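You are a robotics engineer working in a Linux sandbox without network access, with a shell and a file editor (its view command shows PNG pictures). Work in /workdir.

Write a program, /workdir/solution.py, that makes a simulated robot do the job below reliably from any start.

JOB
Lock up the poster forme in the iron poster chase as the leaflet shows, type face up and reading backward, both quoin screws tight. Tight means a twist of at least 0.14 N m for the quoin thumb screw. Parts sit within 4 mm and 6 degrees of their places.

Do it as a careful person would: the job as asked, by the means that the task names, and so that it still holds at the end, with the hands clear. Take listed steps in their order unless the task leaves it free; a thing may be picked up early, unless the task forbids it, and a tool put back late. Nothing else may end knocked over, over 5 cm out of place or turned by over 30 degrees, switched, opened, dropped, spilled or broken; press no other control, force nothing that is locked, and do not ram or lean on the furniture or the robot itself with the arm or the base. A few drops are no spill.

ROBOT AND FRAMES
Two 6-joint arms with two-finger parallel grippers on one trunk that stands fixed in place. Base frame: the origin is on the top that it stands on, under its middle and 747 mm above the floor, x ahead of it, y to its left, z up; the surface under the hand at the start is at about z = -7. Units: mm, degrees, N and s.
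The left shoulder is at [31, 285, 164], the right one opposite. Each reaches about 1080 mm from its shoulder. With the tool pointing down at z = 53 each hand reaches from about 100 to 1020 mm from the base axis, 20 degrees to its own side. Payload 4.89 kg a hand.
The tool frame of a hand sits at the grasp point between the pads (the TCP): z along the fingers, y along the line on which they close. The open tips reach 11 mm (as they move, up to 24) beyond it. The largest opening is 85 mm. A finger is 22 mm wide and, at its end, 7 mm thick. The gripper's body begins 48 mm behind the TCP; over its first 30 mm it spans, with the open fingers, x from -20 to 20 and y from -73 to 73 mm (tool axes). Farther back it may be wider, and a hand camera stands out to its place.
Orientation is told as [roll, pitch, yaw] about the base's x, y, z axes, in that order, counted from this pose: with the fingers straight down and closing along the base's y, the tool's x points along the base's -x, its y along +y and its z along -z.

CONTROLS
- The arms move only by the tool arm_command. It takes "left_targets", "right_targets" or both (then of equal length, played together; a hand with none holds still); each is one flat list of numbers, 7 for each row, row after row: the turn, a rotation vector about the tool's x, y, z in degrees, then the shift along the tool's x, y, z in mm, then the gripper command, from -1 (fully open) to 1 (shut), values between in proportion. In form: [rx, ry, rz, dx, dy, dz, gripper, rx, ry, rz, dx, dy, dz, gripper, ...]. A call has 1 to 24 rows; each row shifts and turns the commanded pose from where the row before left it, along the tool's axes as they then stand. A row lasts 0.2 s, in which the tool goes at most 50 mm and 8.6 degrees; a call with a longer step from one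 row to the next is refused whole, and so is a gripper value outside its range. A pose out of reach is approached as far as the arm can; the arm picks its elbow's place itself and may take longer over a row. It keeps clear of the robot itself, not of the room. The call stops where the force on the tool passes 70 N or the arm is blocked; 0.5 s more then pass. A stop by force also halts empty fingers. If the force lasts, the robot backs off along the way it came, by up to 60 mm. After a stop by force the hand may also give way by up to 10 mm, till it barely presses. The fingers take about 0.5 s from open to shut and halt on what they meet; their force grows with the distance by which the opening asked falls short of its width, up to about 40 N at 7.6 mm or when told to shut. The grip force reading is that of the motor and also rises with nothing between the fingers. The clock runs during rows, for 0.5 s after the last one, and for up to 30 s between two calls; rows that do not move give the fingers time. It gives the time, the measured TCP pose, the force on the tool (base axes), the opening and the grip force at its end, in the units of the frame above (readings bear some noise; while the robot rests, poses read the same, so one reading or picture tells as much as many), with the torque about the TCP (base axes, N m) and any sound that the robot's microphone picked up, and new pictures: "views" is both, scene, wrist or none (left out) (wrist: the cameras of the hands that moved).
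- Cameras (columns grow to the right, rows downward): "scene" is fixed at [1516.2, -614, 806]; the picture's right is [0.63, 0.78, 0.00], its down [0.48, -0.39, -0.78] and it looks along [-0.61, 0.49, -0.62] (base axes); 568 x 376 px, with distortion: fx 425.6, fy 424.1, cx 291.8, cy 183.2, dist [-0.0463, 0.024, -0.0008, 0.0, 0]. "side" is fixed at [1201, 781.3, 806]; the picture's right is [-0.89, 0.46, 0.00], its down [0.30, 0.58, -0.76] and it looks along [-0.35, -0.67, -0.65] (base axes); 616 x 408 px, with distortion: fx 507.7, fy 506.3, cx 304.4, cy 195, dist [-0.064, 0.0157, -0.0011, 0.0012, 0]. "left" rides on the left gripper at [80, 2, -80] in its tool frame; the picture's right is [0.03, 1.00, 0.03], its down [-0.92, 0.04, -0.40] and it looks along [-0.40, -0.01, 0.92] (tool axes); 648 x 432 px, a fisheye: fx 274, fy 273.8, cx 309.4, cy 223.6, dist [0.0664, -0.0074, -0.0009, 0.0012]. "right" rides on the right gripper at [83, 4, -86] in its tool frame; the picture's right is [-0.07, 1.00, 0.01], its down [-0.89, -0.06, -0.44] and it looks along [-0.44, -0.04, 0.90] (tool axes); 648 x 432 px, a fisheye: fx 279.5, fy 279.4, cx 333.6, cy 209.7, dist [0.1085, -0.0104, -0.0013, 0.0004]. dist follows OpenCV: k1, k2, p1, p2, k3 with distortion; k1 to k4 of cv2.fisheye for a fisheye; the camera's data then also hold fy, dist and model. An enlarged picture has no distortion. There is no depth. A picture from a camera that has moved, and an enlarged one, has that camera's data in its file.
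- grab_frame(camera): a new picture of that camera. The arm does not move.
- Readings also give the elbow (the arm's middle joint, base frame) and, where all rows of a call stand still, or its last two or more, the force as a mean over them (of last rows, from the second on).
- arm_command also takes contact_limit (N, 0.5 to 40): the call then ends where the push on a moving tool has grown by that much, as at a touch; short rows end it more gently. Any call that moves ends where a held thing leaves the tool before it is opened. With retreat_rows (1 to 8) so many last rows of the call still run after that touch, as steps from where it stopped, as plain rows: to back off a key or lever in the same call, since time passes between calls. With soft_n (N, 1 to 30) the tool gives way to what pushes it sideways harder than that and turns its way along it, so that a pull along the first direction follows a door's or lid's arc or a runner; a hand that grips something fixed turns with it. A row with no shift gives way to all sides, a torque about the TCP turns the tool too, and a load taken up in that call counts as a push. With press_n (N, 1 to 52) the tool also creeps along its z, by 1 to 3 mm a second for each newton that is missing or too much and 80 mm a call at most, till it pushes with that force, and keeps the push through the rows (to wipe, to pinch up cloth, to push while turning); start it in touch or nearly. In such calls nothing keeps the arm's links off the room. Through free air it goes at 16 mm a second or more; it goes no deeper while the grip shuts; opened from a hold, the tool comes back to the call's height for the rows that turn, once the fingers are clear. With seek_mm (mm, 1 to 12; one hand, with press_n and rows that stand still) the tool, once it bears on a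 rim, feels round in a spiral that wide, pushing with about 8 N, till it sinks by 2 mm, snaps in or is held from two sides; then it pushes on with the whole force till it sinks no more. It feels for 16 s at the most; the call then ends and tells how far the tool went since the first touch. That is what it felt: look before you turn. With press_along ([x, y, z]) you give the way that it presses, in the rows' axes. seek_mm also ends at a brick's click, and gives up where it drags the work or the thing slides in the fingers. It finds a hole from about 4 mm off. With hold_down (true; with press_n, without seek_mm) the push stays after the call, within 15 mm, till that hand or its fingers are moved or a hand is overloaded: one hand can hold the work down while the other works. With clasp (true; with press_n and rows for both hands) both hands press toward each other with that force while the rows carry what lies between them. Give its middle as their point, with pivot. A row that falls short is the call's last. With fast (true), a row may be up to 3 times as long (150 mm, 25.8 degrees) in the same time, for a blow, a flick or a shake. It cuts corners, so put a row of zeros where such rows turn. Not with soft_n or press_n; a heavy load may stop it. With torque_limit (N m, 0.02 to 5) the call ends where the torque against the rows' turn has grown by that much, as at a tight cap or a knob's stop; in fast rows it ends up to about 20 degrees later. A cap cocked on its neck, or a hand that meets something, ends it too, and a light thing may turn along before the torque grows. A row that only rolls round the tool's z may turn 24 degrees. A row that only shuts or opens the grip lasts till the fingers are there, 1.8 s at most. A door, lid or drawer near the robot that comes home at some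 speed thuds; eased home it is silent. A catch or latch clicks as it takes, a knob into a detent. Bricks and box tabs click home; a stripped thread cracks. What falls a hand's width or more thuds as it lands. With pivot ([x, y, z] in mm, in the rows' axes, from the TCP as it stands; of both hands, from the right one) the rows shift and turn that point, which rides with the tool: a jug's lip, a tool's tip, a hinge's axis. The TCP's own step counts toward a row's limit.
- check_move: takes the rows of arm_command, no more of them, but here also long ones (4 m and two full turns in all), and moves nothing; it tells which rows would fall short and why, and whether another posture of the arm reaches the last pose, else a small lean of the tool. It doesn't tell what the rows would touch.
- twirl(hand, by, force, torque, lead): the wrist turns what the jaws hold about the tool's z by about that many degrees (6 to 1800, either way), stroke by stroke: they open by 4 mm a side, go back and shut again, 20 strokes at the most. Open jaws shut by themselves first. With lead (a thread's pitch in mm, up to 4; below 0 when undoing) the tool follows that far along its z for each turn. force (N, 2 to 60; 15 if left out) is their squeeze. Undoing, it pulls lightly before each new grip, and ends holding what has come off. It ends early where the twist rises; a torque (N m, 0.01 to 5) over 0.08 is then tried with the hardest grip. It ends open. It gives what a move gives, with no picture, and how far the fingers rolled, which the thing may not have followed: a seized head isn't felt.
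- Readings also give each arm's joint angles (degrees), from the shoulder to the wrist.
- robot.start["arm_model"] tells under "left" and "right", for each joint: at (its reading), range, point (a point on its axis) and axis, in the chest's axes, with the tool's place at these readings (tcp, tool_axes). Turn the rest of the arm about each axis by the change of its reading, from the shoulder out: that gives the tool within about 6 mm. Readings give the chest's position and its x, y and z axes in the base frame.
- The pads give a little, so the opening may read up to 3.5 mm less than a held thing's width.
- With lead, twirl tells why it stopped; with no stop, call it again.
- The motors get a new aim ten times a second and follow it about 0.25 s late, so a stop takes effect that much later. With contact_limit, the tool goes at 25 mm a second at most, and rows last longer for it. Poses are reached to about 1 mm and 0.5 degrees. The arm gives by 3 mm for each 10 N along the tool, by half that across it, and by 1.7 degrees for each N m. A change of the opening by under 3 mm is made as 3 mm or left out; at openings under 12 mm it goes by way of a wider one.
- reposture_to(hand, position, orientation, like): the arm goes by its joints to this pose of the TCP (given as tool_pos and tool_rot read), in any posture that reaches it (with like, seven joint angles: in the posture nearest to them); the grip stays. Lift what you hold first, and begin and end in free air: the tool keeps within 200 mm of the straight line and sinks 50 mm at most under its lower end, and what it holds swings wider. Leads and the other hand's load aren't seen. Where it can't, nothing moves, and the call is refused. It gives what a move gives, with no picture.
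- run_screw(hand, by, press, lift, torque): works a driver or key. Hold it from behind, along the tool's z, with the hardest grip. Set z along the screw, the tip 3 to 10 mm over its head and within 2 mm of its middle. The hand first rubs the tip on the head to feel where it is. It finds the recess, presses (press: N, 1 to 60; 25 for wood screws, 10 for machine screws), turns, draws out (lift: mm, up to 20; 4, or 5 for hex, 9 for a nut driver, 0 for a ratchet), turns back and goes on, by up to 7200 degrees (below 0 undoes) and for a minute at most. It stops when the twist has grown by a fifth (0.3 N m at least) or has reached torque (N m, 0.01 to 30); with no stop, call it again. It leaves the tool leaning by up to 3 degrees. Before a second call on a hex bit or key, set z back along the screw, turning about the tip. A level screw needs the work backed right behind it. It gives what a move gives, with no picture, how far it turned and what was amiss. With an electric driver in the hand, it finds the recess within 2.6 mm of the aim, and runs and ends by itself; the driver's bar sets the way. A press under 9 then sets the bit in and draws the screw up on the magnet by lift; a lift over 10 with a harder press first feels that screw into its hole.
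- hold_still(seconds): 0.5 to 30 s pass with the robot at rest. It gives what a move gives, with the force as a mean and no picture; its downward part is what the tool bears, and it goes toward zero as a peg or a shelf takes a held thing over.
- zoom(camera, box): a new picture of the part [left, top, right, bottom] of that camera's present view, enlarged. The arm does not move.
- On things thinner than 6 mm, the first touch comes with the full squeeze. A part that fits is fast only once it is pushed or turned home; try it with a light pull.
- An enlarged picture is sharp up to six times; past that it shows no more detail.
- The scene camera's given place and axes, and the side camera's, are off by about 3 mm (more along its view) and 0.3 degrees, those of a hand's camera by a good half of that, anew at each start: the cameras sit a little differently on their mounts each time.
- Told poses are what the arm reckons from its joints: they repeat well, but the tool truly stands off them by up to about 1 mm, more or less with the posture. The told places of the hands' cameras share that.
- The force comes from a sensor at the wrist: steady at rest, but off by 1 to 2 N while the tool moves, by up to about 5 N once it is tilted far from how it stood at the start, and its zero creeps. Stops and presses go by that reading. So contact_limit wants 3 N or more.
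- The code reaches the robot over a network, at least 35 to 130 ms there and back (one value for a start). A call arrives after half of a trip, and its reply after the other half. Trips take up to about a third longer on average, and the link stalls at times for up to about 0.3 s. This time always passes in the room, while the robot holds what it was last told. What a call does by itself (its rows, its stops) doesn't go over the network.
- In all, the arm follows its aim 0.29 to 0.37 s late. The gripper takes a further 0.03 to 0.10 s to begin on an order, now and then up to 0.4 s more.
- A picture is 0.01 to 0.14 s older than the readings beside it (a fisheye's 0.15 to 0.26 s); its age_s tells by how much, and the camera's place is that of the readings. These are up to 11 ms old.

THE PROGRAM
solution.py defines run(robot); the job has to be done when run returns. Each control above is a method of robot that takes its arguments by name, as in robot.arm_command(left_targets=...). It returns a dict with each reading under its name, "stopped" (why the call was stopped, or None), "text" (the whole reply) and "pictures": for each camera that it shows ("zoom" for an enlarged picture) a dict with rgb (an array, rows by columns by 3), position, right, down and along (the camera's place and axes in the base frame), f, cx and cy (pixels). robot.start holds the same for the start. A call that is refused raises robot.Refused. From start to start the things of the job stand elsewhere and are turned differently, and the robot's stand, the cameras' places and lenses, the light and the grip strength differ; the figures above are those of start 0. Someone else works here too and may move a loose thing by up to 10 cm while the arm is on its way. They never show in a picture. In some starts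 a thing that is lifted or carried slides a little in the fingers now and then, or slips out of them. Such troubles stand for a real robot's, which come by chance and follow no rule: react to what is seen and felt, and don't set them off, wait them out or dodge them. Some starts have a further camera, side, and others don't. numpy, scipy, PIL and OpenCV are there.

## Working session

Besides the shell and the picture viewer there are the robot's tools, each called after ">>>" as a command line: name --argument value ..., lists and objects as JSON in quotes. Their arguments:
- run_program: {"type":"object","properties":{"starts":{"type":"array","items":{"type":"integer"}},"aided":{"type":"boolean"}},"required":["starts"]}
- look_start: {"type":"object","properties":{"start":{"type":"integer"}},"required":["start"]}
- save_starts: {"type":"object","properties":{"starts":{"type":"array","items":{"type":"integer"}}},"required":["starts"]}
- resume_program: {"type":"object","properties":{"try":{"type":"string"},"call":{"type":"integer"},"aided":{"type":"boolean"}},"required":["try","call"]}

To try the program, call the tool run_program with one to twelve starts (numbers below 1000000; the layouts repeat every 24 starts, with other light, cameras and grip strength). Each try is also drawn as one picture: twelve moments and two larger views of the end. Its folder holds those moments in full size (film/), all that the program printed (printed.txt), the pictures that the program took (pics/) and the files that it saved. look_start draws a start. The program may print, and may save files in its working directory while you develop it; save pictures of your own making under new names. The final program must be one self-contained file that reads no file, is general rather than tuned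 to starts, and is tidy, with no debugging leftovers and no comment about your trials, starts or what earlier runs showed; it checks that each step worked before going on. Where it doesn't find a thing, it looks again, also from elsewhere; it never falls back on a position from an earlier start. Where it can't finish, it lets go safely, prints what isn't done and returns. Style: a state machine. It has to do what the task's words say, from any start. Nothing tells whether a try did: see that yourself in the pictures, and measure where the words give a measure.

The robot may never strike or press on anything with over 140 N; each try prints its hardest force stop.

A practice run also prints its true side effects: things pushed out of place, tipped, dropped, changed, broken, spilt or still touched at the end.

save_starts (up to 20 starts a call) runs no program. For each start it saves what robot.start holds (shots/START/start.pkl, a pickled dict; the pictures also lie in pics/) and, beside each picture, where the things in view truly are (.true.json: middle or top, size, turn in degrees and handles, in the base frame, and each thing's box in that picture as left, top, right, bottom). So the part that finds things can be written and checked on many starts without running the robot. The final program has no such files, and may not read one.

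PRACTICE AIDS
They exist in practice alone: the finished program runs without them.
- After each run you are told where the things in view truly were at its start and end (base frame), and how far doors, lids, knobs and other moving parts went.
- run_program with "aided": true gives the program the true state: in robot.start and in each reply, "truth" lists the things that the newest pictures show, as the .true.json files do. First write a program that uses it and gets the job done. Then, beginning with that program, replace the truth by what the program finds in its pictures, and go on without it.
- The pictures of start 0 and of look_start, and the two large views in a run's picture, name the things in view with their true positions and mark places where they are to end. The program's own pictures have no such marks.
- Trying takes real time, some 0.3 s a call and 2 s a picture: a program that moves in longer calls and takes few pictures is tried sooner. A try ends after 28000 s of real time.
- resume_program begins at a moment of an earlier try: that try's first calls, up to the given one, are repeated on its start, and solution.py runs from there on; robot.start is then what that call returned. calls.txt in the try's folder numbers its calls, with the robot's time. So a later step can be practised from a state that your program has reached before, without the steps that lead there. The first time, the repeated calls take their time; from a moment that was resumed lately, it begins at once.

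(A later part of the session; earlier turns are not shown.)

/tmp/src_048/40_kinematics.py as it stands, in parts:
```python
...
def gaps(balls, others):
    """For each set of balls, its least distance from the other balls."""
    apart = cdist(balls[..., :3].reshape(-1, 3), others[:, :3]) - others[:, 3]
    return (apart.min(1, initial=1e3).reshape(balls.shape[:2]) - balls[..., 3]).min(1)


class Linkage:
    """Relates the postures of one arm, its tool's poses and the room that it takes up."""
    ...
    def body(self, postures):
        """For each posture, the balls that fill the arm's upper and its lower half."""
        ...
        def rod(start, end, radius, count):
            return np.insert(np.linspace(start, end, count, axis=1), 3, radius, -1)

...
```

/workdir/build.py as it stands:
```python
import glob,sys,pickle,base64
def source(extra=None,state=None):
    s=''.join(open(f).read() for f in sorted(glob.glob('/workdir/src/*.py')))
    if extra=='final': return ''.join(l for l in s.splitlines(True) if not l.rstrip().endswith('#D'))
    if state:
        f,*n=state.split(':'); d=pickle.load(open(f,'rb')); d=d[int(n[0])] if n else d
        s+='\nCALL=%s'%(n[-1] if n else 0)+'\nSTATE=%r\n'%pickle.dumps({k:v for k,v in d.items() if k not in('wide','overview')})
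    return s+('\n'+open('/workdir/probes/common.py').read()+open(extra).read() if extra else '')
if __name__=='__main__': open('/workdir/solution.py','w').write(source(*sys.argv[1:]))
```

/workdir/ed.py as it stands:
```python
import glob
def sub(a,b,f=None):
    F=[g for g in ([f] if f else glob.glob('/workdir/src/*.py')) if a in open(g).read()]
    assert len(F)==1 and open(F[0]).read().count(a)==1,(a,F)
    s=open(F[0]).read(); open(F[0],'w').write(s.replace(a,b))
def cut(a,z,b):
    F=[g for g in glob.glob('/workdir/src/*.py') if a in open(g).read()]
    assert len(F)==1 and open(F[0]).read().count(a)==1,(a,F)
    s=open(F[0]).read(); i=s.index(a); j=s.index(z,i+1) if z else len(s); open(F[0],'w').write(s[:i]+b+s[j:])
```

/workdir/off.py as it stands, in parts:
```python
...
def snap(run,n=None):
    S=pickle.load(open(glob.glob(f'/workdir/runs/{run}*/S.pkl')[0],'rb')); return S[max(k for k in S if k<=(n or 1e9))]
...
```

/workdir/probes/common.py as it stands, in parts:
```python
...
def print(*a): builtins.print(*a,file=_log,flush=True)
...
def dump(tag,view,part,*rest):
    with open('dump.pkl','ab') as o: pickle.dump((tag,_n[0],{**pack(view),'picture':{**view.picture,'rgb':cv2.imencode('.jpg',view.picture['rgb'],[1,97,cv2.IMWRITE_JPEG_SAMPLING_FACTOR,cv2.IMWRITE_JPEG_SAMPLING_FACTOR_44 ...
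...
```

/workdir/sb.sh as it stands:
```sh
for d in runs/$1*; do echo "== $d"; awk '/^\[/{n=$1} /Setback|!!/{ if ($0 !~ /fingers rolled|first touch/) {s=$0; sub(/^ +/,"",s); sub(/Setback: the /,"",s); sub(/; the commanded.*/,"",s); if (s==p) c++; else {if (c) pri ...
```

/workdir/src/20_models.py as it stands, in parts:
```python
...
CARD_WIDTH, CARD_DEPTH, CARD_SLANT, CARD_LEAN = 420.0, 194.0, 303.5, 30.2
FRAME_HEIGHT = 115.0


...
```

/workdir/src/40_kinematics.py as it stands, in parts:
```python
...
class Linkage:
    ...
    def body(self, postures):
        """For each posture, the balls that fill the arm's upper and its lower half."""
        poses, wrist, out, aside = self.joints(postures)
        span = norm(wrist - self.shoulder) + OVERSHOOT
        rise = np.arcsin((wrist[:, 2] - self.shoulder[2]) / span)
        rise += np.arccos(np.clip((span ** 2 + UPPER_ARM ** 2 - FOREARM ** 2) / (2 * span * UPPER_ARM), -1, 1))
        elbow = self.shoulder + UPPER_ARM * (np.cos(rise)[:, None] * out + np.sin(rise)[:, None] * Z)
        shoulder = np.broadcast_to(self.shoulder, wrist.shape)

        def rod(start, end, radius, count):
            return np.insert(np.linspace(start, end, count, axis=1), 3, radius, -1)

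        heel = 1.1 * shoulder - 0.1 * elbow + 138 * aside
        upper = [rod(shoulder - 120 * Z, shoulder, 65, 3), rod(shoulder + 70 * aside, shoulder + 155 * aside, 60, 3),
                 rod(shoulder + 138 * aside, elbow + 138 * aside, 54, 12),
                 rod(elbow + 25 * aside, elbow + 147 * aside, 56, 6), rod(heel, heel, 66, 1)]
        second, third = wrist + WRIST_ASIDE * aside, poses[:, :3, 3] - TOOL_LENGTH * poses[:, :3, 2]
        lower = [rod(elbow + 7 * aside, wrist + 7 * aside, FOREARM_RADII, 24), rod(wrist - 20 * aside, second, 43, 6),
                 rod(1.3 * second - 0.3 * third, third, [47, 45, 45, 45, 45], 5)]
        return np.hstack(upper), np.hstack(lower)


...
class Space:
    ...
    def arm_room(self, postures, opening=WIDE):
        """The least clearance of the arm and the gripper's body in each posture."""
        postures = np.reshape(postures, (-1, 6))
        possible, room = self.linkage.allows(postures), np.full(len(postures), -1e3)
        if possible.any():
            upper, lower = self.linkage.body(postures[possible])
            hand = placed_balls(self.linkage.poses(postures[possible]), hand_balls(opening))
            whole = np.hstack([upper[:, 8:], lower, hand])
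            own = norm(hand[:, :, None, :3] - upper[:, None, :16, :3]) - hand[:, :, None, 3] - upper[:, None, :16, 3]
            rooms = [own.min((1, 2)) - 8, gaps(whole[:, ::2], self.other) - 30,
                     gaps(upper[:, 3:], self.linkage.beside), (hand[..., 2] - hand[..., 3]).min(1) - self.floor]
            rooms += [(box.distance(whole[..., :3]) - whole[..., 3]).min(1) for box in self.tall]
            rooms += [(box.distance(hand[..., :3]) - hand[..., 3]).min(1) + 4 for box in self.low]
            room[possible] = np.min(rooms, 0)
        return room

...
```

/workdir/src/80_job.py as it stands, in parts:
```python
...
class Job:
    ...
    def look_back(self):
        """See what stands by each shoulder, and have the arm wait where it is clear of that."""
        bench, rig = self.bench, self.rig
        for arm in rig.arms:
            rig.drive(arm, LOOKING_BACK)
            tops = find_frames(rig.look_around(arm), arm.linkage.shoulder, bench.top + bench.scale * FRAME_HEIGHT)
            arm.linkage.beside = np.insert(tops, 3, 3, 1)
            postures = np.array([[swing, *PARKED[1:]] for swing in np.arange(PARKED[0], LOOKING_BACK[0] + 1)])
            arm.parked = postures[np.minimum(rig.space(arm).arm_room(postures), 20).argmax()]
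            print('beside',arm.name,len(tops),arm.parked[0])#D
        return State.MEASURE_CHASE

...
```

>>> run_program --starts '[279,288,289,290,292,293,294,297,302,304,306,309]'

```text
start 279: the program ran to its end; ended at 463 s after 277 calls; force stops 0; side effects: none; picture: runs/048_start279/film.png
truly, at the start (base frame, mm): poster letter p middle [874.0, -364.0, 9.0], turned 130.0 degrees; poster letter r middle [666.0, -331.0, 9.0], turned -155.0 degrees; poster letter i middle [703.0, -466.0, 9.0], turned 160.0 degrees; poster letter n middle [704.0, -248.0, 9.0], turned -164.0 degrees; poster letter t middle [884.0, -442.0, 9.0], turned 75.0 degrees; poster letter s middle [641.0, -250.0, 9.0], turned 95.0 degrees; poster letter a middle [928.0, -105.0, 9.0], turned -156.0 degrees; poster letter l middle [905.0, -252.0, 9.0], turned 146.0 degrees; poster letter e middle [829.0, -259.0, 9.0], turned -79.0 degrees; beech furniture stick middle [962.0, 66.0, 6.0], turned 154.0 degrees; beech furniture stick middle [708.0, 138.0, 6.0], turned 70.0 degrees; brass rule middle [855.0, 427.0, 9.0], turned -138.0 degrees; red side stick middle [610.0, 166.0, 6.0], turned 97.0 degrees; steel quoin middle [834.0, 249.0, 10.0], turned -150.0 degrees; steel quoin middle [784.0, -566.0, 10.0], turned 154.0 degrees; quoin thumb screw middle [615.0, 332.0, 11.0], turned 68.0 degrees
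truly, at the end (base frame, mm): poster letter p middle [673.0, -41.0, 21.0], turned 92.0 degrees; poster letter r middle [675.0, -72.0, 21.0], turned 93.0 degrees; poster letter i middle [679.0, -95.0, 21.0], turned -87.0 degrees; poster letter n middle [680.0, -119.0, 21.0], turned 93.0 degrees; poster letter t middle [682.0, -150.0, 21.0], turned 93.0 degrees; poster letter s middle [641.0, -250.0, 9.0], turned 95.0 degrees; poster letter a middle [928.0, -105.0, 9.0], turned -156.0 degrees; poster letter l middle [905.0, -252.0, 9.0], turned 146.0 degrees; poster letter e middle [829.0, -259.0, 9.0], turned -79.0 degrees; beech furniture stick middle [962.0, 66.0, 6.0], turned 154.0 degrees; beech furniture stick middle [643.0, -97.0, 17.0], turned 93.0 degrees; brass rule middle [855.0, 427.0, 9.0], turned -138.0 degrees; red side stick middle [610.0, 166.0, 6.0], turned 97.0 degrees; steel quoin middle [834.0, 249.0, 10.0], turned -150.0 degrees; steel quoin middle [784.0, -566.0, 10.0], turned 154.0 degrees; quoin thumb screw middle [615.0, 332.0, 11.0], turned 68.0 degrees
Not done: the rule is not in its place {6: 21}

start 288: the program ran to its end; ended at 2677 s after 1303 calls; force stops 0; side effects: none; picture: runs/048_start288/film.png
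truly, at the start (base frame, mm): poster letter p middle [978.0, 9.0, 5.0], turned -169.0 degrees; poster letter r middle [1035.0, -88.0, 5.0], turned -88.0 degrees; poster letter i middle [1070.0, -278.0, 5.0], turned -137.0 degrees; poster letter n middle [797.0, -385.0, 5.0], turned 136.0 degrees; poster letter t middle [814.0, -306.0, 5.0], turned -156.0 degrees; poster letter s middle [717.0, -246.0, 5.0], turned -169.0 degrees; poster letter a middle [882.0, -384.0, 5.0], turned 33.0 degrees; poster letter l middle [749.0, -311.0, 5.0], turned -66.0 degrees; poster letter e middle [889.0, -196.0, 5.0], turned 155.0 degrees; beech furniture stick middle [864.0, 286.0, 2.0], turned 176.0 degrees; beech furniture stick middle [680.0, 167.0, 2.0], turned -79.0 degrees; brass rule middle [911.0, 153.0, 5.0], turned -2.0 degrees; red side stick middle [782.0, 174.0, 2.0], turned -79.0 degrees; steel quoin middle [731.0, 226.0, 6.0], turned -74.0 degrees; steel quoin middle [788.0, -524.0, 6.0], turned -110.0 degrees; quoin thumb screw middle [654.0, 497.0, 7.0], turned 153.0 degrees
truly, at the end (base frame, mm): poster letter p middle [737.0, -14.0, 18.0], turned 96.0 degrees; poster letter r middle [740.0, -45.0, 18.0], turned 96.0 degrees; poster letter i middle [743.0, -70.0, 18.0], turned -84.0 degrees; poster letter n middle [746.0, -95.0, 18.0], turned 96.0 degrees; poster letter t middle [749.0, -127.0, 18.0], turned 96.0 degrees; poster letter s middle [801.0, -9.0, 18.0], turned 96.0 degrees; poster letter a middle [805.0, -48.0, 18.0], turned 96.0 degrees; poster letter l middle [809.0, -84.0, 18.0], turned 96.0 degrees; poster letter e middle [813.0, -118.0, 18.0], turned 96.0 degrees; beech furniture stick middle [708.0, -73.0, 14.0], turned -84.0 degrees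; beech furniture stick middle [842.0, -59.0, 14.0], turned 96.0 degrees; brass rule middle [775.0, -66.0, 18.0], turned 96.0 degrees; red side stick middle [777.0, 17.0, 14.0], turned -175.0 degrees; steel quoin middle [777.0, 35.0, 18.0], turned 5.0 degrees; steel quoin middle [862.0, -57.0, 18.0], turned 95.0 degrees; quoin thumb screw middle [862.0, -57.0, 30.0], turned -47.0 degrees
locked {1: 6, 7: 3, 11: 2}

start 289: the program ran to its end; ended at 1718 s after 889 calls; force stops 0; side effects: none; picture: runs/048_start289/film.png
truly, at the start (base frame, mm): poster letter p middle [766.0, -447.0, 5.0], turned -128.0 degrees; poster letter r middle [671.0, -424.0, 5.0], turned 149.0 degrees; poster letter i middle [584.0, -414.0, 5.0], turned 16.0 degrees; poster letter n middle [925.0, -373.0, 5.0], turned -164.0 degrees; poster letter t middle [871.0, -471.0, 5.0], turned -175.0 degrees; poster letter s middle [608.0, -338.0, 5.0], turned -81.0 degrees; poster letter a middle [767.0, -316.0, 5.0], turned 176.0 degrees; poster letter l middle [884.0, -215.0, 5.0], turned -127.0 degrees; poster letter e middle [837.0, -326.0, 5.0], turned -10.0 degrees; beech furniture stick middle [715.0, 73.0, 1.0], turned -94.0 degrees; beech furniture stick middle [765.0, 91.0, 1.0], turned -82.0 degrees; brass rule middle [711.0, -590.0, 5.0], turned -30.0 degrees; red side stick middle [662.0, 193.0, 1.0], turned 102.0 degrees; steel quoin middle [989.0, -84.0, 5.0], turned 120.0 degrees; steel quoin middle [654.0, 369.0, 5.0], turned 164.0 degrees; quoin thumb screw middle [868.0, -128.0, 7.0], turned -48.0 degrees
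truly, at the end (base frame, mm): poster letter p middle [661.0, -111.0, 17.0], turned 86.0 degrees; poster letter r middle [658.0, -143.0, 17.0], turned 86.0 degrees; poster letter i middle [656.0, -168.0, 17.0], turned -94.0 degrees; poster letter n middle [655.0, -194.0, 17.0], turned 86.0 degrees; poster letter t middle [652.0, -226.0, 17.0], turned 86.0 degrees; poster letter s middle [725.0, -118.0, 17.0], turned 86.0 degrees; poster letter a middle [723.0, -157.0, 17.0], turned 86.0 degrees; poster letter l middle [720.0, -195.0, 17.0], turned 86.0 degrees; poster letter e middle [717.0, -229.0, 17.0], turned 86.0 degrees; beech furniture stick middle [757.0, -175.0, 14.0], turned -94.0 degrees; beech furniture stick middle [621.0, -165.0, 14.0], turned -94.0 degrees; brass rule middle [689.0, -170.0, 17.0], turned 86.0 degrees; red side stick middle [707.0, -89.0, 14.0], turned -4.0 degrees; steel quoin middle [709.0, -69.0, 18.0], turned -5.0 degrees; steel quoin middle [777.0, -177.0, 18.0], turned -95.0 degrees; quoin thumb screw middle [777.0, -177.0, 30.0], turned -20.0 degrees
locked {13: 2}

start 290: the program ran to its end; ended at 2049 s after 1069 calls; force stops 0; side effects: none; picture: runs/048_start290/film.png
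truly, at the start (base frame, mm): poster letter p middle [919.0, -460.0, 2.0], turned -78.0 degrees; poster letter r middle [779.0, -505.0, 2.0], turned -166.0 degrees; poster letter i middle [664.0, -564.0, 2.0], turned -118.0 degrees; poster letter n middle [704.0, -283.0, 2.0], turned -73.0 degrees; poster letter t middle [916.0, -389.0, 2.0], turned 76.0 degrees; poster letter s middle [996.0, -302.0, 2.0], turned -68.0 degrees; poster letter a middle [788.0, -289.0, 2.0], turned -99.0 degrees; poster letter l middle [661.0, -473.0, 2.0], turned -54.0 degrees; poster letter e middle [727.0, -402.0, 2.0], turned -48.0 degrees; beech furniture stick middle [812.0, 118.0, -1.0], turned -94.0 degrees; beech furniture stick middle [769.0, 105.0, -1.0], turned 84.0 degrees; brass rule middle [892.0, 117.0, 2.0], turned 89.0 degrees; red side stick middle [713.0, 147.0, -1.0], turned 77.0 degrees; steel quoin middle [990.0, -43.0, 3.0], turned 90.0 degrees; steel quoin middle [779.0, -617.0, 3.0], turned -159.0 degrees; quoin thumb screw middle [956.0, 384.0, 4.0], turned 51.0 degrees
truly, at the end (base frame, mm): poster letter p middle [745.0, -84.0, 15.0], turned 83.0 degrees; poster letter r middle [741.0, -116.0, 15.0], turned 83.0 degrees; poster letter i middle [738.0, -140.0, 15.0], turned -97.0 degrees; poster letter n middle [735.0, -165.0, 15.0], turned 83.0 degrees; poster letter t middle [731.0, -197.0, 15.0], turned 83.0 degrees; poster letter s middle [808.0, -94.0, 15.0], turned 83.0 degrees; poster letter a middle [803.0, -133.0, 15.0], turned 83.0 degrees; poster letter l middle [799.0, -169.0, 15.0], turned 83.0 degrees; poster letter e middle [795.0, -202.0, 15.0], turned 83.0 degrees; beech furniture stick middle [704.0, -136.0, 11.0], turned -97.0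 degrees; beech furniture stick middle [836.0, -152.0, 11.0], turned -97.0 degrees; brass rule middle [770.0, -144.0, 15.0], turned -97.0 degrees; red side stick middle [792.0, -64.0, 11.0], turned -8.0 degrees; steel quoin middle [856.0, -154.0, 15.0], turned 82.0 degrees; steel quoin middle [795.0, -46.0, 15.0], turned 172.0 degrees; quoin thumb screw middle [856.0, -154.0, 27.0], turned 152.0 degrees
locked {7: 3, 13: 4, 16: 3}

start 292: the program ran to its end; ended at 1785 s after 952 calls; force stops 0; side effects: none; picture: runs/048_start292/film.png
truly, at the start (base frame, mm): poster letter p middle [647.0, -447.0, 2.0], turned -139.0 degrees; poster letter r middle [916.0, -357.0, 2.0], turned 9.0 degrees; poster letter i middle [997.0, -376.0, 2.0], turned 48.0 degrees; poster letter n middle [932.0, -49.0, 2.0], turned -152.0 degrees; poster letter t middle [799.0, -350.0, 2.0], turned -91.0 degrees; poster letter s middle [738.0, -449.0, 2.0], turned 9.0 degrees; poster letter a middle [940.0, -226.0, 2.0], turned 7.0 degrees; poster letter l middle [1054.0, -251.0, 2.0], turned -172.0 degrees; poster letter e middle [707.0, -357.0, 2.0], turned 131.0 degrees; beech furniture stick middle [865.0, 426.0, -1.0], turned -7.0 degrees; beech furniture stick middle [733.0, 161.0, -1.0], turned 86.0 degrees; brass rule middle [826.0, 146.0, 2.0], turned 83.0 degrees; red side stick middle [689.0, 176.0, -1.0], turned 82.0 degrees; steel quoin middle [958.0, 154.0, 3.0], turned 156.0 degrees; steel quoin middle [809.0, -573.0, 3.0], turned 128.0 degrees; quoin thumb screw middle [777.0, 178.0, 4.0], turned 68.0 degrees
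truly, at the end (base frame, mm): poster letter p middle [716.0, -53.0, 15.0], turned 86.0 degrees; poster letter r middle [714.0, -86.0, 15.0], turned 86.0 degrees; poster letter i middle [712.0, -111.0, 15.0], turned 86.0 degrees; poster letter n middle [710.0, -137.0, 15.0], turned 86.0 degrees; poster letter t middle [708.0, -169.0, 15.0], turned 86.0 degrees; poster letter s middle [781.0, -60.0, 15.0], turned 86.0 degrees; poster letter a middle [778.0, -99.0, 15.0], turned 86.0 degrees; poster letter l middle [775.0, -136.0, 15.0], turned 86.0 degrees; poster letter e middle [773.0, -171.0, 15.0], turned 86.0 degrees; beech furniture stick middle [812.0, -118.0, 11.0], turned -94.0 degrees; beech furniture stick middle [677.0, -108.0, 11.0], turned -94.0 degrees; brass rule middle [744.0, -113.0, 15.0], turned 86.0 degrees; red side stick middle [761.0, -31.0, 11.0], turned 175.0 degrees; steel quoin middle [763.0, -11.0, 15.0], turned -5.0 degrees; steel quoin middle [833.0, -119.0, 15.0], turned -95.0 degrees; quoin thumb screw middle [833.0, -119.0, 28.0], turned -7.0 degrees
locked {2: 2, 7: 3}

start 293: the program ran to its end; ended at 2275 s after 1172 calls; force stops 0; side effects: none; picture: runs/048_start293/film.png
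truly, at the start (base frame, mm): poster letter p middle [810.0, -160.0, 10.0], turned -97.0 degrees; poster letter r middle [704.0, -161.0, 10.0], turned 113.0 degrees; poster letter i middle [666.0, -444.0, 10.0], turned -52.0 degrees; poster letter n middle [961.0, -356.0, 10.0], turned 173.0 degrees; poster letter t middle [860.0, -223.0, 10.0], turned -159.0 degrees; poster letter s middle [927.0, -132.0, 10.0], turned -97.0 degrees; poster letter a middle [1054.0, -65.0, 10.0], turned 14.0 degrees; poster letter l middle [891.0, -469.0, 10.0], turned 83.0 degrees; poster letter e middle [977.0, 10.0, 10.0], turned -116.0 degrees; beech furniture stick middle [900.0, 278.0, 6.0], turned 88.0 degrees; beech furniture stick middle [798.0, 190.0, 6.0], turned 3.0 degrees; brass rule middle [729.0, 295.0, 10.0], turned 93.0 degrees; red side stick middle [694.0, 284.0, 6.0], turned 89.0 degrees; steel quoin middle [992.0, 215.0, 10.0], turned -160.0 degrees; steel quoin middle [804.0, -375.0, 10.0], turned 30.0 degrees; quoin thumb screw middle [896.0, 529.0, 11.0], turned -56.0 degrees
truly, at the end (base frame, mm): poster letter p middle [742.0, 61.0, 21.0], turned 90.0 degrees; poster letter r middle [741.0, 31.0, 21.0], turned 90.0 degrees; poster letter i middle [741.0, 8.0, 21.0], turned -91.0 degrees; poster letter n middle [741.0, -16.0, 21.0], turned 90.0 degrees; poster letter t middle [741.0, -46.0, 21.0], turned 89.0 degrees; poster letter s middle [801.0, 58.0, 21.0], turned 89.0 degrees; poster letter a middle [801.0, 22.0, 21.0], turned 89.0 degrees; poster letter l middle [801.0, -12.0, 21.0], turned 89.0 degrees; poster letter e middle [800.0, -44.0, 21.0], turned 89.0 degrees; beech furniture stick middle [833.0, 7.0, 18.0], turned -91.0 degrees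; beech furniture stick middle [709.0, 8.0, 18.0], turned 90.0 degrees; brass rule middle [771.0, 8.0, 21.0], turned 89.0 degrees; red side stick middle [783.0, 83.0, 18.0], turned 179.0 degrees; steel quoin middle [782.0, 102.0, 21.0], turned 179.0 degrees; steel quoin middle [852.0, 7.0, 21.0], turned -92.0 degrees; quoin thumb screw middle [852.0, 7.0, 33.0], turned -96.0 degrees
locked {3: 3, 7: 6}

start 294: the program ran to its end; ended at 2162 s after 1086 calls; force stops 0; side effects: none; picture: runs/048_start294/film.png
truly, at the start (base frame, mm): poster letter p middle [663.0, -458.0, 2.0], turned -123.0 degrees; poster letter r middle [974.0, 11.0, 2.0], turned -100.0 degrees; poster letter i middle [683.0, -180.0, 2.0], turned 137.0 degrees; poster letter n middle [920.0, -300.0, 2.0], turned 72.0 degrees; poster letter t middle [857.0, -155.0, 2.0], turned -111.0 degrees; poster letter s middle [679.0, -327.0, 2.0], turned -150.0 degrees; poster letter a middle [765.0, -157.0, 2.0], turned -136.0 degrees; poster letter l middle [753.0, -431.0, 2.0], turned -121.0 degrees; poster letter e middle [943.0, -137.0, 2.0], turned 99.0 degrees; beech furniture stick middle [817.0, 297.0, -2.0], turned 83.0 degrees; beech furniture stick middle [742.0, 300.0, -2.0], turned 71.0 degrees; brass rule middle [950.0, 136.0, 2.0], turned 40.0 degrees; red side stick middle [668.0, 278.0, -2.0], turned 86.0 degrees; steel quoin middle [995.0, 323.0, 2.0], turned -148.0 degrees; steel quoin middle [820.0, -388.0, 2.0], turned 86.0 degrees; quoin thumb screw middle [955.0, 420.0, 3.0], turned 143.0 degrees
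truly, at the end (base frame, mm): poster letter p middle [718.0, 86.0, 13.0], turned 88.0 degrees; poster letter r middle [717.0, 56.0, 13.0], turned 88.0 degrees; poster letter i middle [717.0, 33.0, 13.0], turned -92.0 degrees; poster letter n middle [716.0, 9.0, 13.0], turned 88.0 degrees; poster letter t middle [715.0, -21.0, 13.0], turned 88.0 degrees; poster letter s middle [778.0, 82.0, 13.0], turned 88.0 degrees; poster letter a middle [777.0, 46.0, 13.0], turned 88.0 degrees; poster letter l middle [776.0, 12.0, 13.0], turned 88.0 degrees; poster letter e middle [775.0, -20.0, 13.0], turned 88.0 degrees; beech furniture stick middle [684.0, 34.0, 10.0], turned -92.0 degrees; beech furniture stick middle [809.0, 31.0, 10.0], turned 88.0 degrees; brass rule middle [747.0, 32.0, 13.0], turned 88.0 degrees; red side stick middle [759.0, 109.0, 10.0], turned -3.0 degrees; steel quoin middle [760.0, 126.0, 13.0], turned -3.0 degrees; steel quoin middle [828.0, 30.0, 13.0], turned -92.0 degrees; quoin thumb screw middle [760.0, 126.0, 25.0], turned 106.0 degrees
locked {1: 4, 12: 7, 13: 2}

start 297: the program ran to its end; ended at 1447 s after 747 calls; force stops 0; side effects: none; picture: runs/048_start297/film.png
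truly, at the start (base frame, mm): poster letter p middle [340.0, -228.0, 7.0], turned 91.0 degrees; poster letter r middle [204.0, -398.0, 7.0], turned 176.0 degrees; poster letter i middle [304.0, -334.0, 7.0], turned -1.0 degrees; poster letter n middle [509.0, -456.0, 7.0], turned -139.0 degrees; poster letter t middle [246.0, -296.0, 7.0], turned 11.0 degrees; poster letter s middle [227.0, -196.0, 7.0], turned -74.0 degrees; poster letter a middle [385.0, -305.0, 7.0], turned -173.0 degrees; poster letter l middle [388.0, -433.0, 7.0], turned 102.0 degrees; poster letter e middle [390.0, -159.0, 7.0], turned -58.0 degrees; beech furniture stick middle [971.0, -325.0, 3.0], turned -17.0 degrees; beech furniture stick middle [655.0, -469.0, 3.0], turned -71.0 degrees; brass rule middle [819.0, -319.0, 7.0], turned 19.0 degrees; red side stick middle [845.0, -126.0, 3.0], turned 4.0 degrees; steel quoin middle [881.0, -411.0, 7.0], turned 169.0 degrees; steel quoin middle [108.0, -284.0, 7.0], turned -35.0 degrees; quoin thumb screw middle [769.0, -172.0, 9.0], turned 133.0 degrees
truly, at the end (base frame, mm): poster letter p middle [597.0, -198.0, 18.0], turned 4.0 degrees; poster letter r middle [569.0, -200.0, 18.0], turned 4.0 degrees; poster letter i middle [547.0, -202.0, 18.0], turned 4.0 degrees; poster letter n middle [524.0, -203.0, 18.0], turned 4.0 degrees; poster letter t middle [495.0, -205.0, 18.0], turned 4.0 degrees; poster letter s middle [599.0, -255.0, 18.0], turned 4.0 degrees; poster letter a middle [564.0, -258.0, 18.0], turned 4.0 degrees; poster letter l middle [532.0, -260.0, 18.0], turned 4.0 degrees; poster letter e middle [501.0, -262.0, 18.0], turned 4.0 degrees; beech furniture stick middle [545.0, -171.0, 15.0], turned 4.0 degrees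; beech furniture stick middle [553.0, -290.0, 15.0], turned 4.0 degrees; brass rule middle [549.0, -230.0, 18.0], turned 4.0 degrees; red side stick middle [622.0, -235.0, 15.0], turned 94.0 degrees; steel quoin middle [554.0, -308.0, 18.0], turned -177.0 degrees; steel quoin middle [640.0, -235.0, 18.0], turned -87.0 degrees; quoin thumb screw middle [640.0, -235.0, 29.0], turned -138.0 degrees
locked {}

start 302: the program ran to its end; ended at 2130 s after 1026 calls; force stops 0; side effects: none; picture: runs/048_start302/film.png
truly, at the start (base frame, mm): poster letter p middle [661.0, -225.0, 7.0], turned -35.0 degrees; poster letter r middle [760.0, -462.0, 7.0], turned -154.0 degrees; poster letter i middle [836.0, -372.0, 7.0], turned -48.0 degrees; poster letter n middle [732.0, -253.0, 7.0], turned -18.0 degrees; poster letter t middle [828.0, -231.0, 7.0], turned -31.0 degrees; poster letter s middle [954.0, -60.0, 7.0], turned 92.0 degrees; poster letter a middle [694.0, -326.0, 7.0], turned 79.0 degrees; poster letter l middle [837.0, -508.0, 7.0], turned 38.0 degrees; poster letter e middle [1002.0, -202.0, 7.0], turned -43.0 degrees; beech furniture stick middle [941.0, 42.0, 3.0], turned -58.0 degrees; beech furniture stick middle [701.0, 419.0, 3.0], turned 50.0 degrees; brass rule middle [787.0, 206.0, 7.0], turned 119.0 degrees; red side stick middle [709.0, 187.0, 3.0], turned -87.0 degrees; steel quoin middle [982.0, 162.0, 7.0], turned 0.0 degrees; steel quoin middle [679.0, -506.0, 7.0], turned 91.0 degrees; quoin thumb screw middle [665.0, 308.0, 9.0], turned -171.0 degrees
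truly, at the end (base frame, mm): poster letter p middle [712.0, -16.0, 19.0], turned 88.0 degrees; poster letter r middle [711.0, -46.0, 19.0], turned 88.0 degrees; poster letter i middle [711.0, -70.0, 19.0], turned 88.0 degrees; poster letter n middle [710.0, -94.0, 19.0], turned 88.0 degrees; poster letter t middle [709.0, -125.0, 19.0], turned 88.0 degrees; poster letter s middle [774.0, -20.0, 19.0], turned 88.0 degrees; poster letter a middle [773.0, -57.0, 19.0], turned 88.0 degrees; poster letter l middle [772.0, -92.0, 19.0], turned 88.0 degrees; poster letter e middle [771.0, -125.0, 19.0], turned 88.0 degrees; beech furniture stick middle [806.0, -73.0, 15.0], turned -92.0 degrees; beech furniture stick middle [677.0, -69.0, 15.0], turned -92.0 degrees; brass rule middle [742.0, -71.0, 19.0], turned 88.0 degrees; red side stick middle [755.0, 7.0, 15.0], turned -2.0 degrees; steel quoin middle [754.0, 26.0, 19.0], turned 177.0 degrees; steel quoin middle [825.0, -73.0, 19.0], turned -93.0 degrees; quoin thumb screw middle [754.0, 26.0, 31.0], turned -48.0 degrees
locked {0: 3, 7: 3}

start 304: the program ran to its end; ended at 1923 s after 976 calls; force stops 0; side effects: none; picture: runs/048_start304/film.png
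truly, at the start (base frame, mm): poster letter p middle [824.0, -278.0, 9.0], turned -179.0 degrees; poster letter r middle [665.0, -300.0, 9.0], turned -157.0 degrees; poster letter i middle [1027.0, -258.0, 9.0], turned -24.0 degrees; poster letter n middle [579.0, -43.0, 9.0], turned -110.0 degrees; poster letter t middle [835.0, -383.0, 9.0], turned 115.0 degrees; poster letter s middle [792.0, -210.0, 9.0], turned 20.0 degrees; poster letter a middle [906.0, -450.0, 9.0], turned -7.0 degrees; poster letter l middle [922.0, -210.0, 9.0], turned 169.0 degrees; poster letter e middle [672.0, -379.0, 9.0], turned 4.0 degrees; beech furniture stick middle [951.0, 116.0, 5.0], turned 51.0 degrees; beech furniture stick middle [778.0, 198.0, 5.0], turned 54.0 degrees; brass rule middle [702.0, 464.0, 9.0], turned -121.0 degrees; red side stick middle [680.0, 201.0, 5.0], turned 95.0 degrees; steel quoin middle [997.0, 372.0, 9.0], turned -35.0 degrees; steel quoin middle [742.0, -524.0, 9.0], turned 4.0 degrees; quoin thumb screw middle [876.0, 278.0, 11.0], turned -5.0 degrees
truly, at the end (base frame, mm): poster letter p middle [724.0, 14.0, 20.0], turned 89.0 degrees; poster letter r middle [724.0, -16.0, 20.0], turned 89.0 degrees; poster letter i middle [724.0, -39.0, 20.0], turned 89.0 degrees; poster letter n middle [723.0, -63.0, 20.0], turned 89.0 degrees; poster letter t middle [723.0, -92.0, 20.0], turned 89.0 degrees; poster letter s middle [784.0, 10.0, 20.0], turned 89.0 degrees; poster letter a middle [783.0, -25.0, 20.0], turned 89.0 degrees; poster letter l middle [783.0, -59.0, 20.0], turned 89.0 degrees; poster letter e middle [782.0, -91.0, 20.0], turned 89.0 degrees; beech furniture stick middle [815.0, -40.0, 17.0], turned -91.0 degrees; beech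 furniture stick middle [692.0, -39.0, 17.0], turned -91.0 degrees; brass rule middle [753.0, -39.0, 20.0], turned 89.0 degrees; red side stick middle [765.0, 37.0, 17.0], turned -2.0 degrees; steel quoin middle [764.0, 54.0, 21.0], turned -2.0 degrees; steel quoin middle [834.0, -41.0, 21.0], turned 89.0 degrees; quoin thumb screw middle [764.0, 54.0, 32.0], turned -137.0 degrees
locked {1: 2, 14: 3}

start 306: the program ran to its end; ended at 2000 s after 1117 calls; force stops 0; side effects: none; picture: runs/048_start306/film.png
truly, at the start (base frame, mm): poster letter p middle [917.0, -360.0, 5.0], turned -31.0 degrees; poster letter r middle [807.0, -342.0, 5.0], turned -51.0 degrees; poster letter i middle [941.0, -430.0, 5.0], turned 170.0 degrees; poster letter n middle [888.0, -281.0, 5.0], turned 83.0 degrees; poster letter t middle [721.0, -510.0, 5.0], turned -58.0 degrees; poster letter s middle [731.0, -262.0, 5.0], turned -150.0 degrees; poster letter a middle [801.0, -244.0, 5.0], turned -21.0 degrees; poster letter l middle [949.0, -127.0, 5.0], turned -20.0 degrees; poster letter e middle [663.0, -269.0, 5.0], turned -86.0 degrees; beech furniture stick middle [747.0, 184.0, 2.0], turned 77.0 degrees; beech furniture stick middle [901.0, 87.0, 2.0], turned -83.0 degrees; brass rule middle [808.0, 209.0, 5.0], turned 101.0 degrees; red side stick middle [704.0, 214.0, 2.0], turned 86.0 degrees; steel quoin middle [830.0, 515.0, 6.0], turned 159.0 degrees; steel quoin middle [807.0, -164.0, 6.0], turned -18.0 degrees; quoin thumb screw middle [963.0, 68.0, 7.0], turned -157.0 degrees
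truly, at the end (base frame, mm): poster letter p middle [735.0, 33.0, 17.0], turned 87.0 degrees; poster letter r middle [733.0, 4.0, 17.0], turned 87.0 degrees; poster letter i middle [732.0, -19.0, 17.0], turned -93.0 degrees; poster letter n middle [731.0, -42.0, 17.0], turned 87.0 degrees; poster letter t middle [729.0, -71.0, 17.0], turned 87.0 degrees; poster letter s middle [793.0, 27.0, 17.0], turned 86.0 degrees; poster letter a middle [791.0, -8.0, 17.0], turned 86.0 degrees; poster letter l middle [789.0, -42.0, 17.0], turned 86.0 degrees; poster letter e middle [787.0, -72.0, 17.0], turned 86.0 degrees; beech furniture stick middle [701.0, -17.0, 13.0], turned 87.0 degrees; beech furniture stick middle [821.0, -24.0, 13.0], turned -94.0 degrees; brass rule middle [761.0, -20.0, 17.0], turned -94.0 degrees; red side stick middle [777.0, 53.0, 13.0], turned -4.0 degrees; steel quoin middle [775.0, 71.0, 17.0], turned 176.0 degrees; steel quoin middle [840.0, -25.0, 17.0], turned 85.0 degrees; quoin thumb screw middle [775.0, 71.0, 28.0], turned -156.0 degrees
locked {7: 4, 16: 3}

start 309: the program ran to its end; ended at 3361 s after 1751 calls; force stops 0; side effects: none; picture: runs/048_start309/film.png
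truly, at the start (base frame, mm): poster letter p middle [1072.0, -89.0, 6.0], turned -85.0 degrees; poster letter r middle [755.0, -176.0, 6.0], turned 26.0 degrees; poster letter i middle [999.0, -101.0, 6.0], turned 68.0 degrees; poster letter n middle [739.0, -435.0, 6.0], turned 49.0 degrees; poster letter t middle [911.0, -373.0, 6.0], turned -62.0 degrees; poster letter s middle [950.0, -33.0, 6.0], turned 70.0 degrees; poster letter a middle [786.0, -84.0, 6.0], turned -99.0 degrees; poster letter l middle [906.0, -111.0, 6.0], turned 139.0 degrees; poster letter e middle [729.0, -270.0, 6.0], turned 74.0 degrees; beech furniture stick middle [759.0, 356.0, 2.0], turned -89.0 degrees; beech furniture stick middle [974.0, 78.0, 2.0], turned -85.0 degrees; brass rule middle [802.0, 285.0, 6.0], turned 87.0 degrees; red side stick middle [697.0, 464.0, 2.0], turned 98.0 degrees; steel quoin middle [877.0, 294.0, 6.0], turned -93.0 degrees; steel quoin middle [841.0, -283.0, 6.0], turned -34.0 degrees; quoin thumb screw middle [847.0, 393.0, 7.0], turned -158.0 degrees
truly, at the end (base frame, mm): poster letter p middle [745.0, 105.0, 17.0], turned 92.0 degrees; poster letter r middle [745.0, 77.0, 17.0], turned 92.0 degrees; poster letter i middle [746.0, 55.0, 17.0], turned 92.0 degrees; poster letter n middle [747.0, 32.0, 17.0], turned 92.0 degrees; poster letter t middle [748.0, 3.0, 17.0], turned 92.0 degrees; poster letter s middle [802.0, 105.0, 17.0], turned 92.0 degrees; poster letter a middle [803.0, 70.0, 17.0], turned 92.0 degrees; poster letter l middle [804.0, 37.0, 17.0], turned 92.0 degrees; poster letter e middle [805.0, 7.0, 17.0], turned 92.0 degrees; beech furniture stick middle [715.0, 54.0, 13.0], turned -88.0 degrees; beech furniture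 stick middle [834.0, 58.0, 14.0], turned 92.0 degrees; brass rule middle [775.0, 56.0, 17.0], turned -88.0 degrees; red side stick middle [782.0, 128.0, 13.0], turned -178.0 degrees; steel quoin middle [780.0, 146.0, 17.0], turned -179.0 degrees; steel quoin middle [852.0, 58.0, 17.0], turned -90.0 degrees; quoin thumb screw middle [852.0, 58.0, 28.0], turned 78.0 degrees
locked {1: 9, 11: 2, 13: 2}
```

```bash
cd /workdir && grep -h "beside" runs/048_start279/log.txt; tail -32 runs/048_start279/log.txt | cut -c1-200; tail -12 runs/048_start279/calls2.txt | cut -c1-170; bash sb.sh 048 | cut -c1-170
```

```text
beside right 0 -2.0
beside left 115 10.0
  P right 36 9 in
  see P 0.82 moved 0.1 -0.5 0.2 at -332.8 -184.2
  grip 49.0 48.8 48.7 err 0.4 0.2 -0.1 F 0.1 -0.2 0.8 lean 0
  hold 0.4 0.8 -0.4 r -0.2 0.1 -0.1 0.91 0.83 0.83 0.41
  hold -0.2 -0.1 0.0 r 0.1 -0.1 0.0 0.95 0.87 0.87 0.42
  lowered 0.7 off 0.1 -0.3 0.7 F -1.4 -0.1 0.8
  slid -1.1 -16.4 1.7 F -1.2 1.6 -0.2
  see P 0.87 moved -0.1 0.5 -0.2 at -0.7 -16.3
[258] PUSH P t 425.3
  pushed True open 0 18.4 17.9 F 0.5 0.1 -0.1
  see P 0.78 moved 0.3 0.1 -0.2 at -0.6 -0.3
[268] PLAN rule t 441.5
  rule left 45 0 in
  !! 270 the left upper arm leant on something, up to 73 N stopped in row 13 (left hand): the arm was blocked (upper arm on something outside); the commanded pose is now the measured one
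Setback: the left arm was blocked.
[270] RECOVER rule t 448.7
[270] PLAN rule t 448.7
  rule left 49 0 in
  !! 271 the left upper arm leant on something, up to 82 N stopped in row 5 (left hand): the arm was blocked (upper arm on something outside); the commanded pose is now the measured one
Setback: the left arm was blocked.
[271] RECOVER rule t 450.4
[271] PLAN rule t 450.4
  rule left 64 18 in
  !! 272 the left upper arm leant on something, up to 83 N stopped in row 3 (left hand): the arm was blocked (upper arm on something outside); the commanded pose is now the measured one
Setback: the left arm was blocked.
[272] RECOVER rule t 451.6
[272] PLAN rule t 451.6
  rule left 69 18 in
  !! 273 the left upper arm leant on something, up to 80 N stopped in row 13 (left hand): the arm was blocked (upper arm on something outside); the commanded pose is now the measured one
Setback: the left arm was blocked.
[273] LEAVE rule t 454.8
Not done: the rule is not in its place; the letter E is not in its place; the letter L is not in its place; the letter A is not in its place; the letter S is not in its place; the beech stick is not i
265 right arm_command 717.1 -39.7 75.6 P 20 648 76 -0 0 107 F -0.9 0.3 0.2 o 0.0 
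266 right arm_command 717.1 -39.7 75.6 P 20 648 76 -0 0 107 F -0.6 0.5 0.2 o 60.4 
267 right arm_command 717.1 -39.7 75.6 P 20 648 76 -0 0 107 F -0.9 0.2 -0.1 o 60.4 
269 right arm_command 412.9 -298.3 418.7 P -2 247 419 0 0 -0 F -1.0 -0.7 -0.1 o 60.4 
270 left arm_command 707.1 324.0 183.9 P -3 541 184 -0 -0 -21 F 0.2 -0.5 -0.3 o 46.8 the left upper arm leant on something, up to 73 N stopped in row 13 (left hand): the 
271 left arm_command 726.4 334.6 169.7 P -4 559 170 -0 -0 1 F 0.3 -0.8 -0.3 o 46.8 the left upper arm leant on something, up to 82 N stopped in row 5 (left hand): the arm
272 left arm_command 739.4 342.7 160.4 P -4 566 160 1 -1 -3 F -1.4 -0.4 -0.5 o 46.8 the left upper arm leant on something, up to 83 N stopped in row 3 (left hand): the ar
273 left arm_command 795.3 378.1 116.0 P -6 595 116 8 -5 72 F -0.6 -0.1 -1.0 o 46.8 the left upper arm leant on something, up to 80 N stopped in row 13 (left hand): the a
274 left arm_command 794.7 378.3 156.5 P -6 595 156 8 -5 72 F 0.2 -0.4 -1.0 o 46.8 
275 left arm_command 381.2 228.5 420.3 P 10 248 420 0 0 0 F -0.4 -0.5 -0.2 o 84.8 
276 right arm_command 413.1 -298.0 458.5 P -2 248 458 -0 0 -0 F -0.4 -0.4 -0.1 o 60.4 
277 right arm_command 414.7 -298.7 420.5 P -2 250 420 -0 0 -0 F -0.5 0.2 0.1 o 85.2 
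== runs/048_start279
[268] !! 270 the left upper arm leant on something, up to 73 N stopped in row 13 (left hand): the arm was blocked (upper arm on something outside)
[268] left arm was blocked.
[270] !! 271 the left upper arm leant on something, up to 82 N stopped in row 5 (left hand): the arm was blocked (upper arm on something outside)
[270] left arm was blocked.
[271] !! 272 the left upper arm leant on something, up to 83 N stopped in row 3 (left hand): the arm was blocked (upper arm on something outside)
[271] left arm was blocked.
[272] !! 273 the left upper arm leant on something, up to 80 N stopped in row 13 (left hand): the arm was blocked (upper arm on something outside)
[272] left arm was blocked.
== runs/048_start288
[75] beech stick does not lie as it was thought to.
[302] !! 303 stopped in row 22 (right hand): the held thing left the tool
[302] side stick has slipped out of the jaws.
[387] letter N does not lie as it was thought to.
== runs/048_start289
[209] letter R is not where it was.
[608] !! 616 stopped in row 3 (left hand): the held thing left the tool
[608] quoin has slipped out of the jaws.
== runs/048_start290
[130] letter N does not lie as it was thought to.
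[382] Setback: something is in the way of the side stick.
[507] letter S is not where it was.
[676] quoin does not go down into the chase.
[727] !! 731 stopped in row 1 (right hand): the held thing left the tool
[727] quoin has slipped out of the jaws.
[894] !! 906 stopped in row 12 (left hand): the held thing left the tool
[894] screw has slipped out of the jaws.
== runs/048_start292
[158] letter N does not lie as it was thought to. x2
[467] !! 477 stopped in row 3 (right hand): the held thing left the tool
[467] letter E has slipped out of the jaws.
== runs/048_start293
[189] !! 202 stopped in row 15 (right hand): the held thing left the tool
[189] letter I has slipped out of the jaws.
[501] !! 511 stopped in row 3 (left hand): the held thing left the tool
[501] side stick has slipped out of the jaws.
== runs/048_start294
[264] letter T is not where it was.
[771] fingers met something behind the side stick. x5
[802] right arm has no room where it is to go.
== runs/048_start297
[128] letter N does not lie as it was thought to.
== runs/048_start302
[58] beech stick is not where it was.
[614] letter S is not where it was.
== runs/048_start304
[724] !! 736 stopped in row 5 (left hand): the held thing left the tool
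[724] quoin has slipped out of the jaws.
== runs/048_start306
[935] screw is not where it was.
== runs/048_start309
[468] Setback: there is no room round the beech stick.
[1151] fingers met something behind the beech stick.
[1161] jaws did not shut on the beech stick.
```

```bash
cd /workdir && cat > e.py <<'E'
from ed import *
sub('''        heel = 1.1 * shoulder - 0.1 * elbow + 138 * aside
''','')
sub(", rod(heel, heel, 66, 1)]","]")
sub('''                     gaps(upper[:, 3:], self.linkage.beside), (hand[..., 2] - hand[..., 3]).min(1) - self.floor]''',
    '''                     gaps(upper[:, 3:6], self.linkage.beside), (hand[..., 2] - hand[..., 3]).min(1) - self.floor]''')
sub("FRAME_HEIGHT = 115.0\n","FRAME_HEIGHT, FRAME_BERTH = 115.0, 27.0\n")
sub("np.insert(tops, 3, 3, 1)","np.insert(tops, 3, FRAME_BERTH, 1)")
E
python e.py; cat > t.py <<'E'
from off import *
B={}
for s,run in ((15,'048_start279'),(0,'048_start288')):
    B[s]=snap(run)['beside'][1][0].copy(); B[s][:,3]=FRAME_BERTH
    lk=Linkage(1); sw=np.arange(12,-30,-2.); print(dict(zip(sw.astype(int).tolist(),gaps(lk.body(np.array([[a,500,200,0,0,0] for a in sw]))[0][:,3:6],B[s]).round(1).tolist())))
pickle.dump(B,open('beside.pkl','wb'))
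for r in sorted(glob.glob('runs/048*')):
    b=snap(r[5:])['beside'][1][0].copy(); b[:,3]=FRAME_BERTH; sw=np.arange(12,-80,-1.); g=gaps(Linkage(1).body(np.array([[a,500,200,0,0,0] for a in sw]))[0][:,3:6],b)
    print(r[-3:],sw[np.argmax(g<0)] if g.min()<0 else None,end='; ')
E
export OMP_NUM_THREADS=1 OPENBLAS_NUM_THREADS=1; python t.py; timeout 560 python t_job.py 15 0 39 24 63 87 111 135 159
```

```text
{12: 19.3, 10: 17.2, 8: 15.2, 6: 13.1, 4: 10.7, 2: 6.3, 0: 1.9, -2: -2.2, -4: -6.3, -6: -10.1, -8: -13.8, -10: -17.2, -12: -20.4, -14: -23.2, -16: -25.7, -18: -27.8, -20: -29.4, -22: -30.5, -24: -31.1, -26: -31.3, -28: -31.6}
{12: 44.8, 10: 42.6, 8: 40.4, 6: 38.1, 4: 35.9, 2: 33.7, 0: 31.5, -2: 29.3, -4: 25.8, -6: 22.4, -8: 19.0, -10: 15.5, -12: 12.2, -14: 8.3, -16: 4.0, -18: -0.2, -20: -4.2, -22: -8.0, -24: -11.5, -26: -14.7, -28: -17.5}
279 -1.0; 288 -18.0; 289 -11.0; 290 -63.0; 292 -34.0; 293 -56.0; 294 -64.0; 297 None; 302 -33.0; 304 -40.0; 306 -59.0; 309 -64.0; 15 ok 16 (ru7) ru:l_ si:r~_
39 ok 35 be:l (ru30)_ ru:l~_ si:r~_ qu:l_
0 ok 117 be:lb si:lb si:r_ si:r (I46) (R35) (R45) (R11) (R41) (P93) (P20)_ si:r (P15)_ ru:l_ si:r (P42)_ I:r_ P:lb E:r_ be:l~_ si:r_ qu:l_ sc:l_
63 ok 16 (ru7) ru:l_ si:r~_
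87 ok 16 (ru6) ru:l_ si:r~_
24 ok 119 be:lb si:lb si:r_ si:r (I58) (I44) (R40) (R57) (P71)_ R:r_ si:r (P72)_ P:r_ qu:l~_ (be12) E:r_ be:l~_ si:r_
111 ok 35 be:l (ru70)_ P:r_ ru:l~_ S:r_ si:r~_
135 ok 17 (ru19) ru:l_ si:r~_
159 ok 18 (ru7) ru:l~_ si:r~_
```

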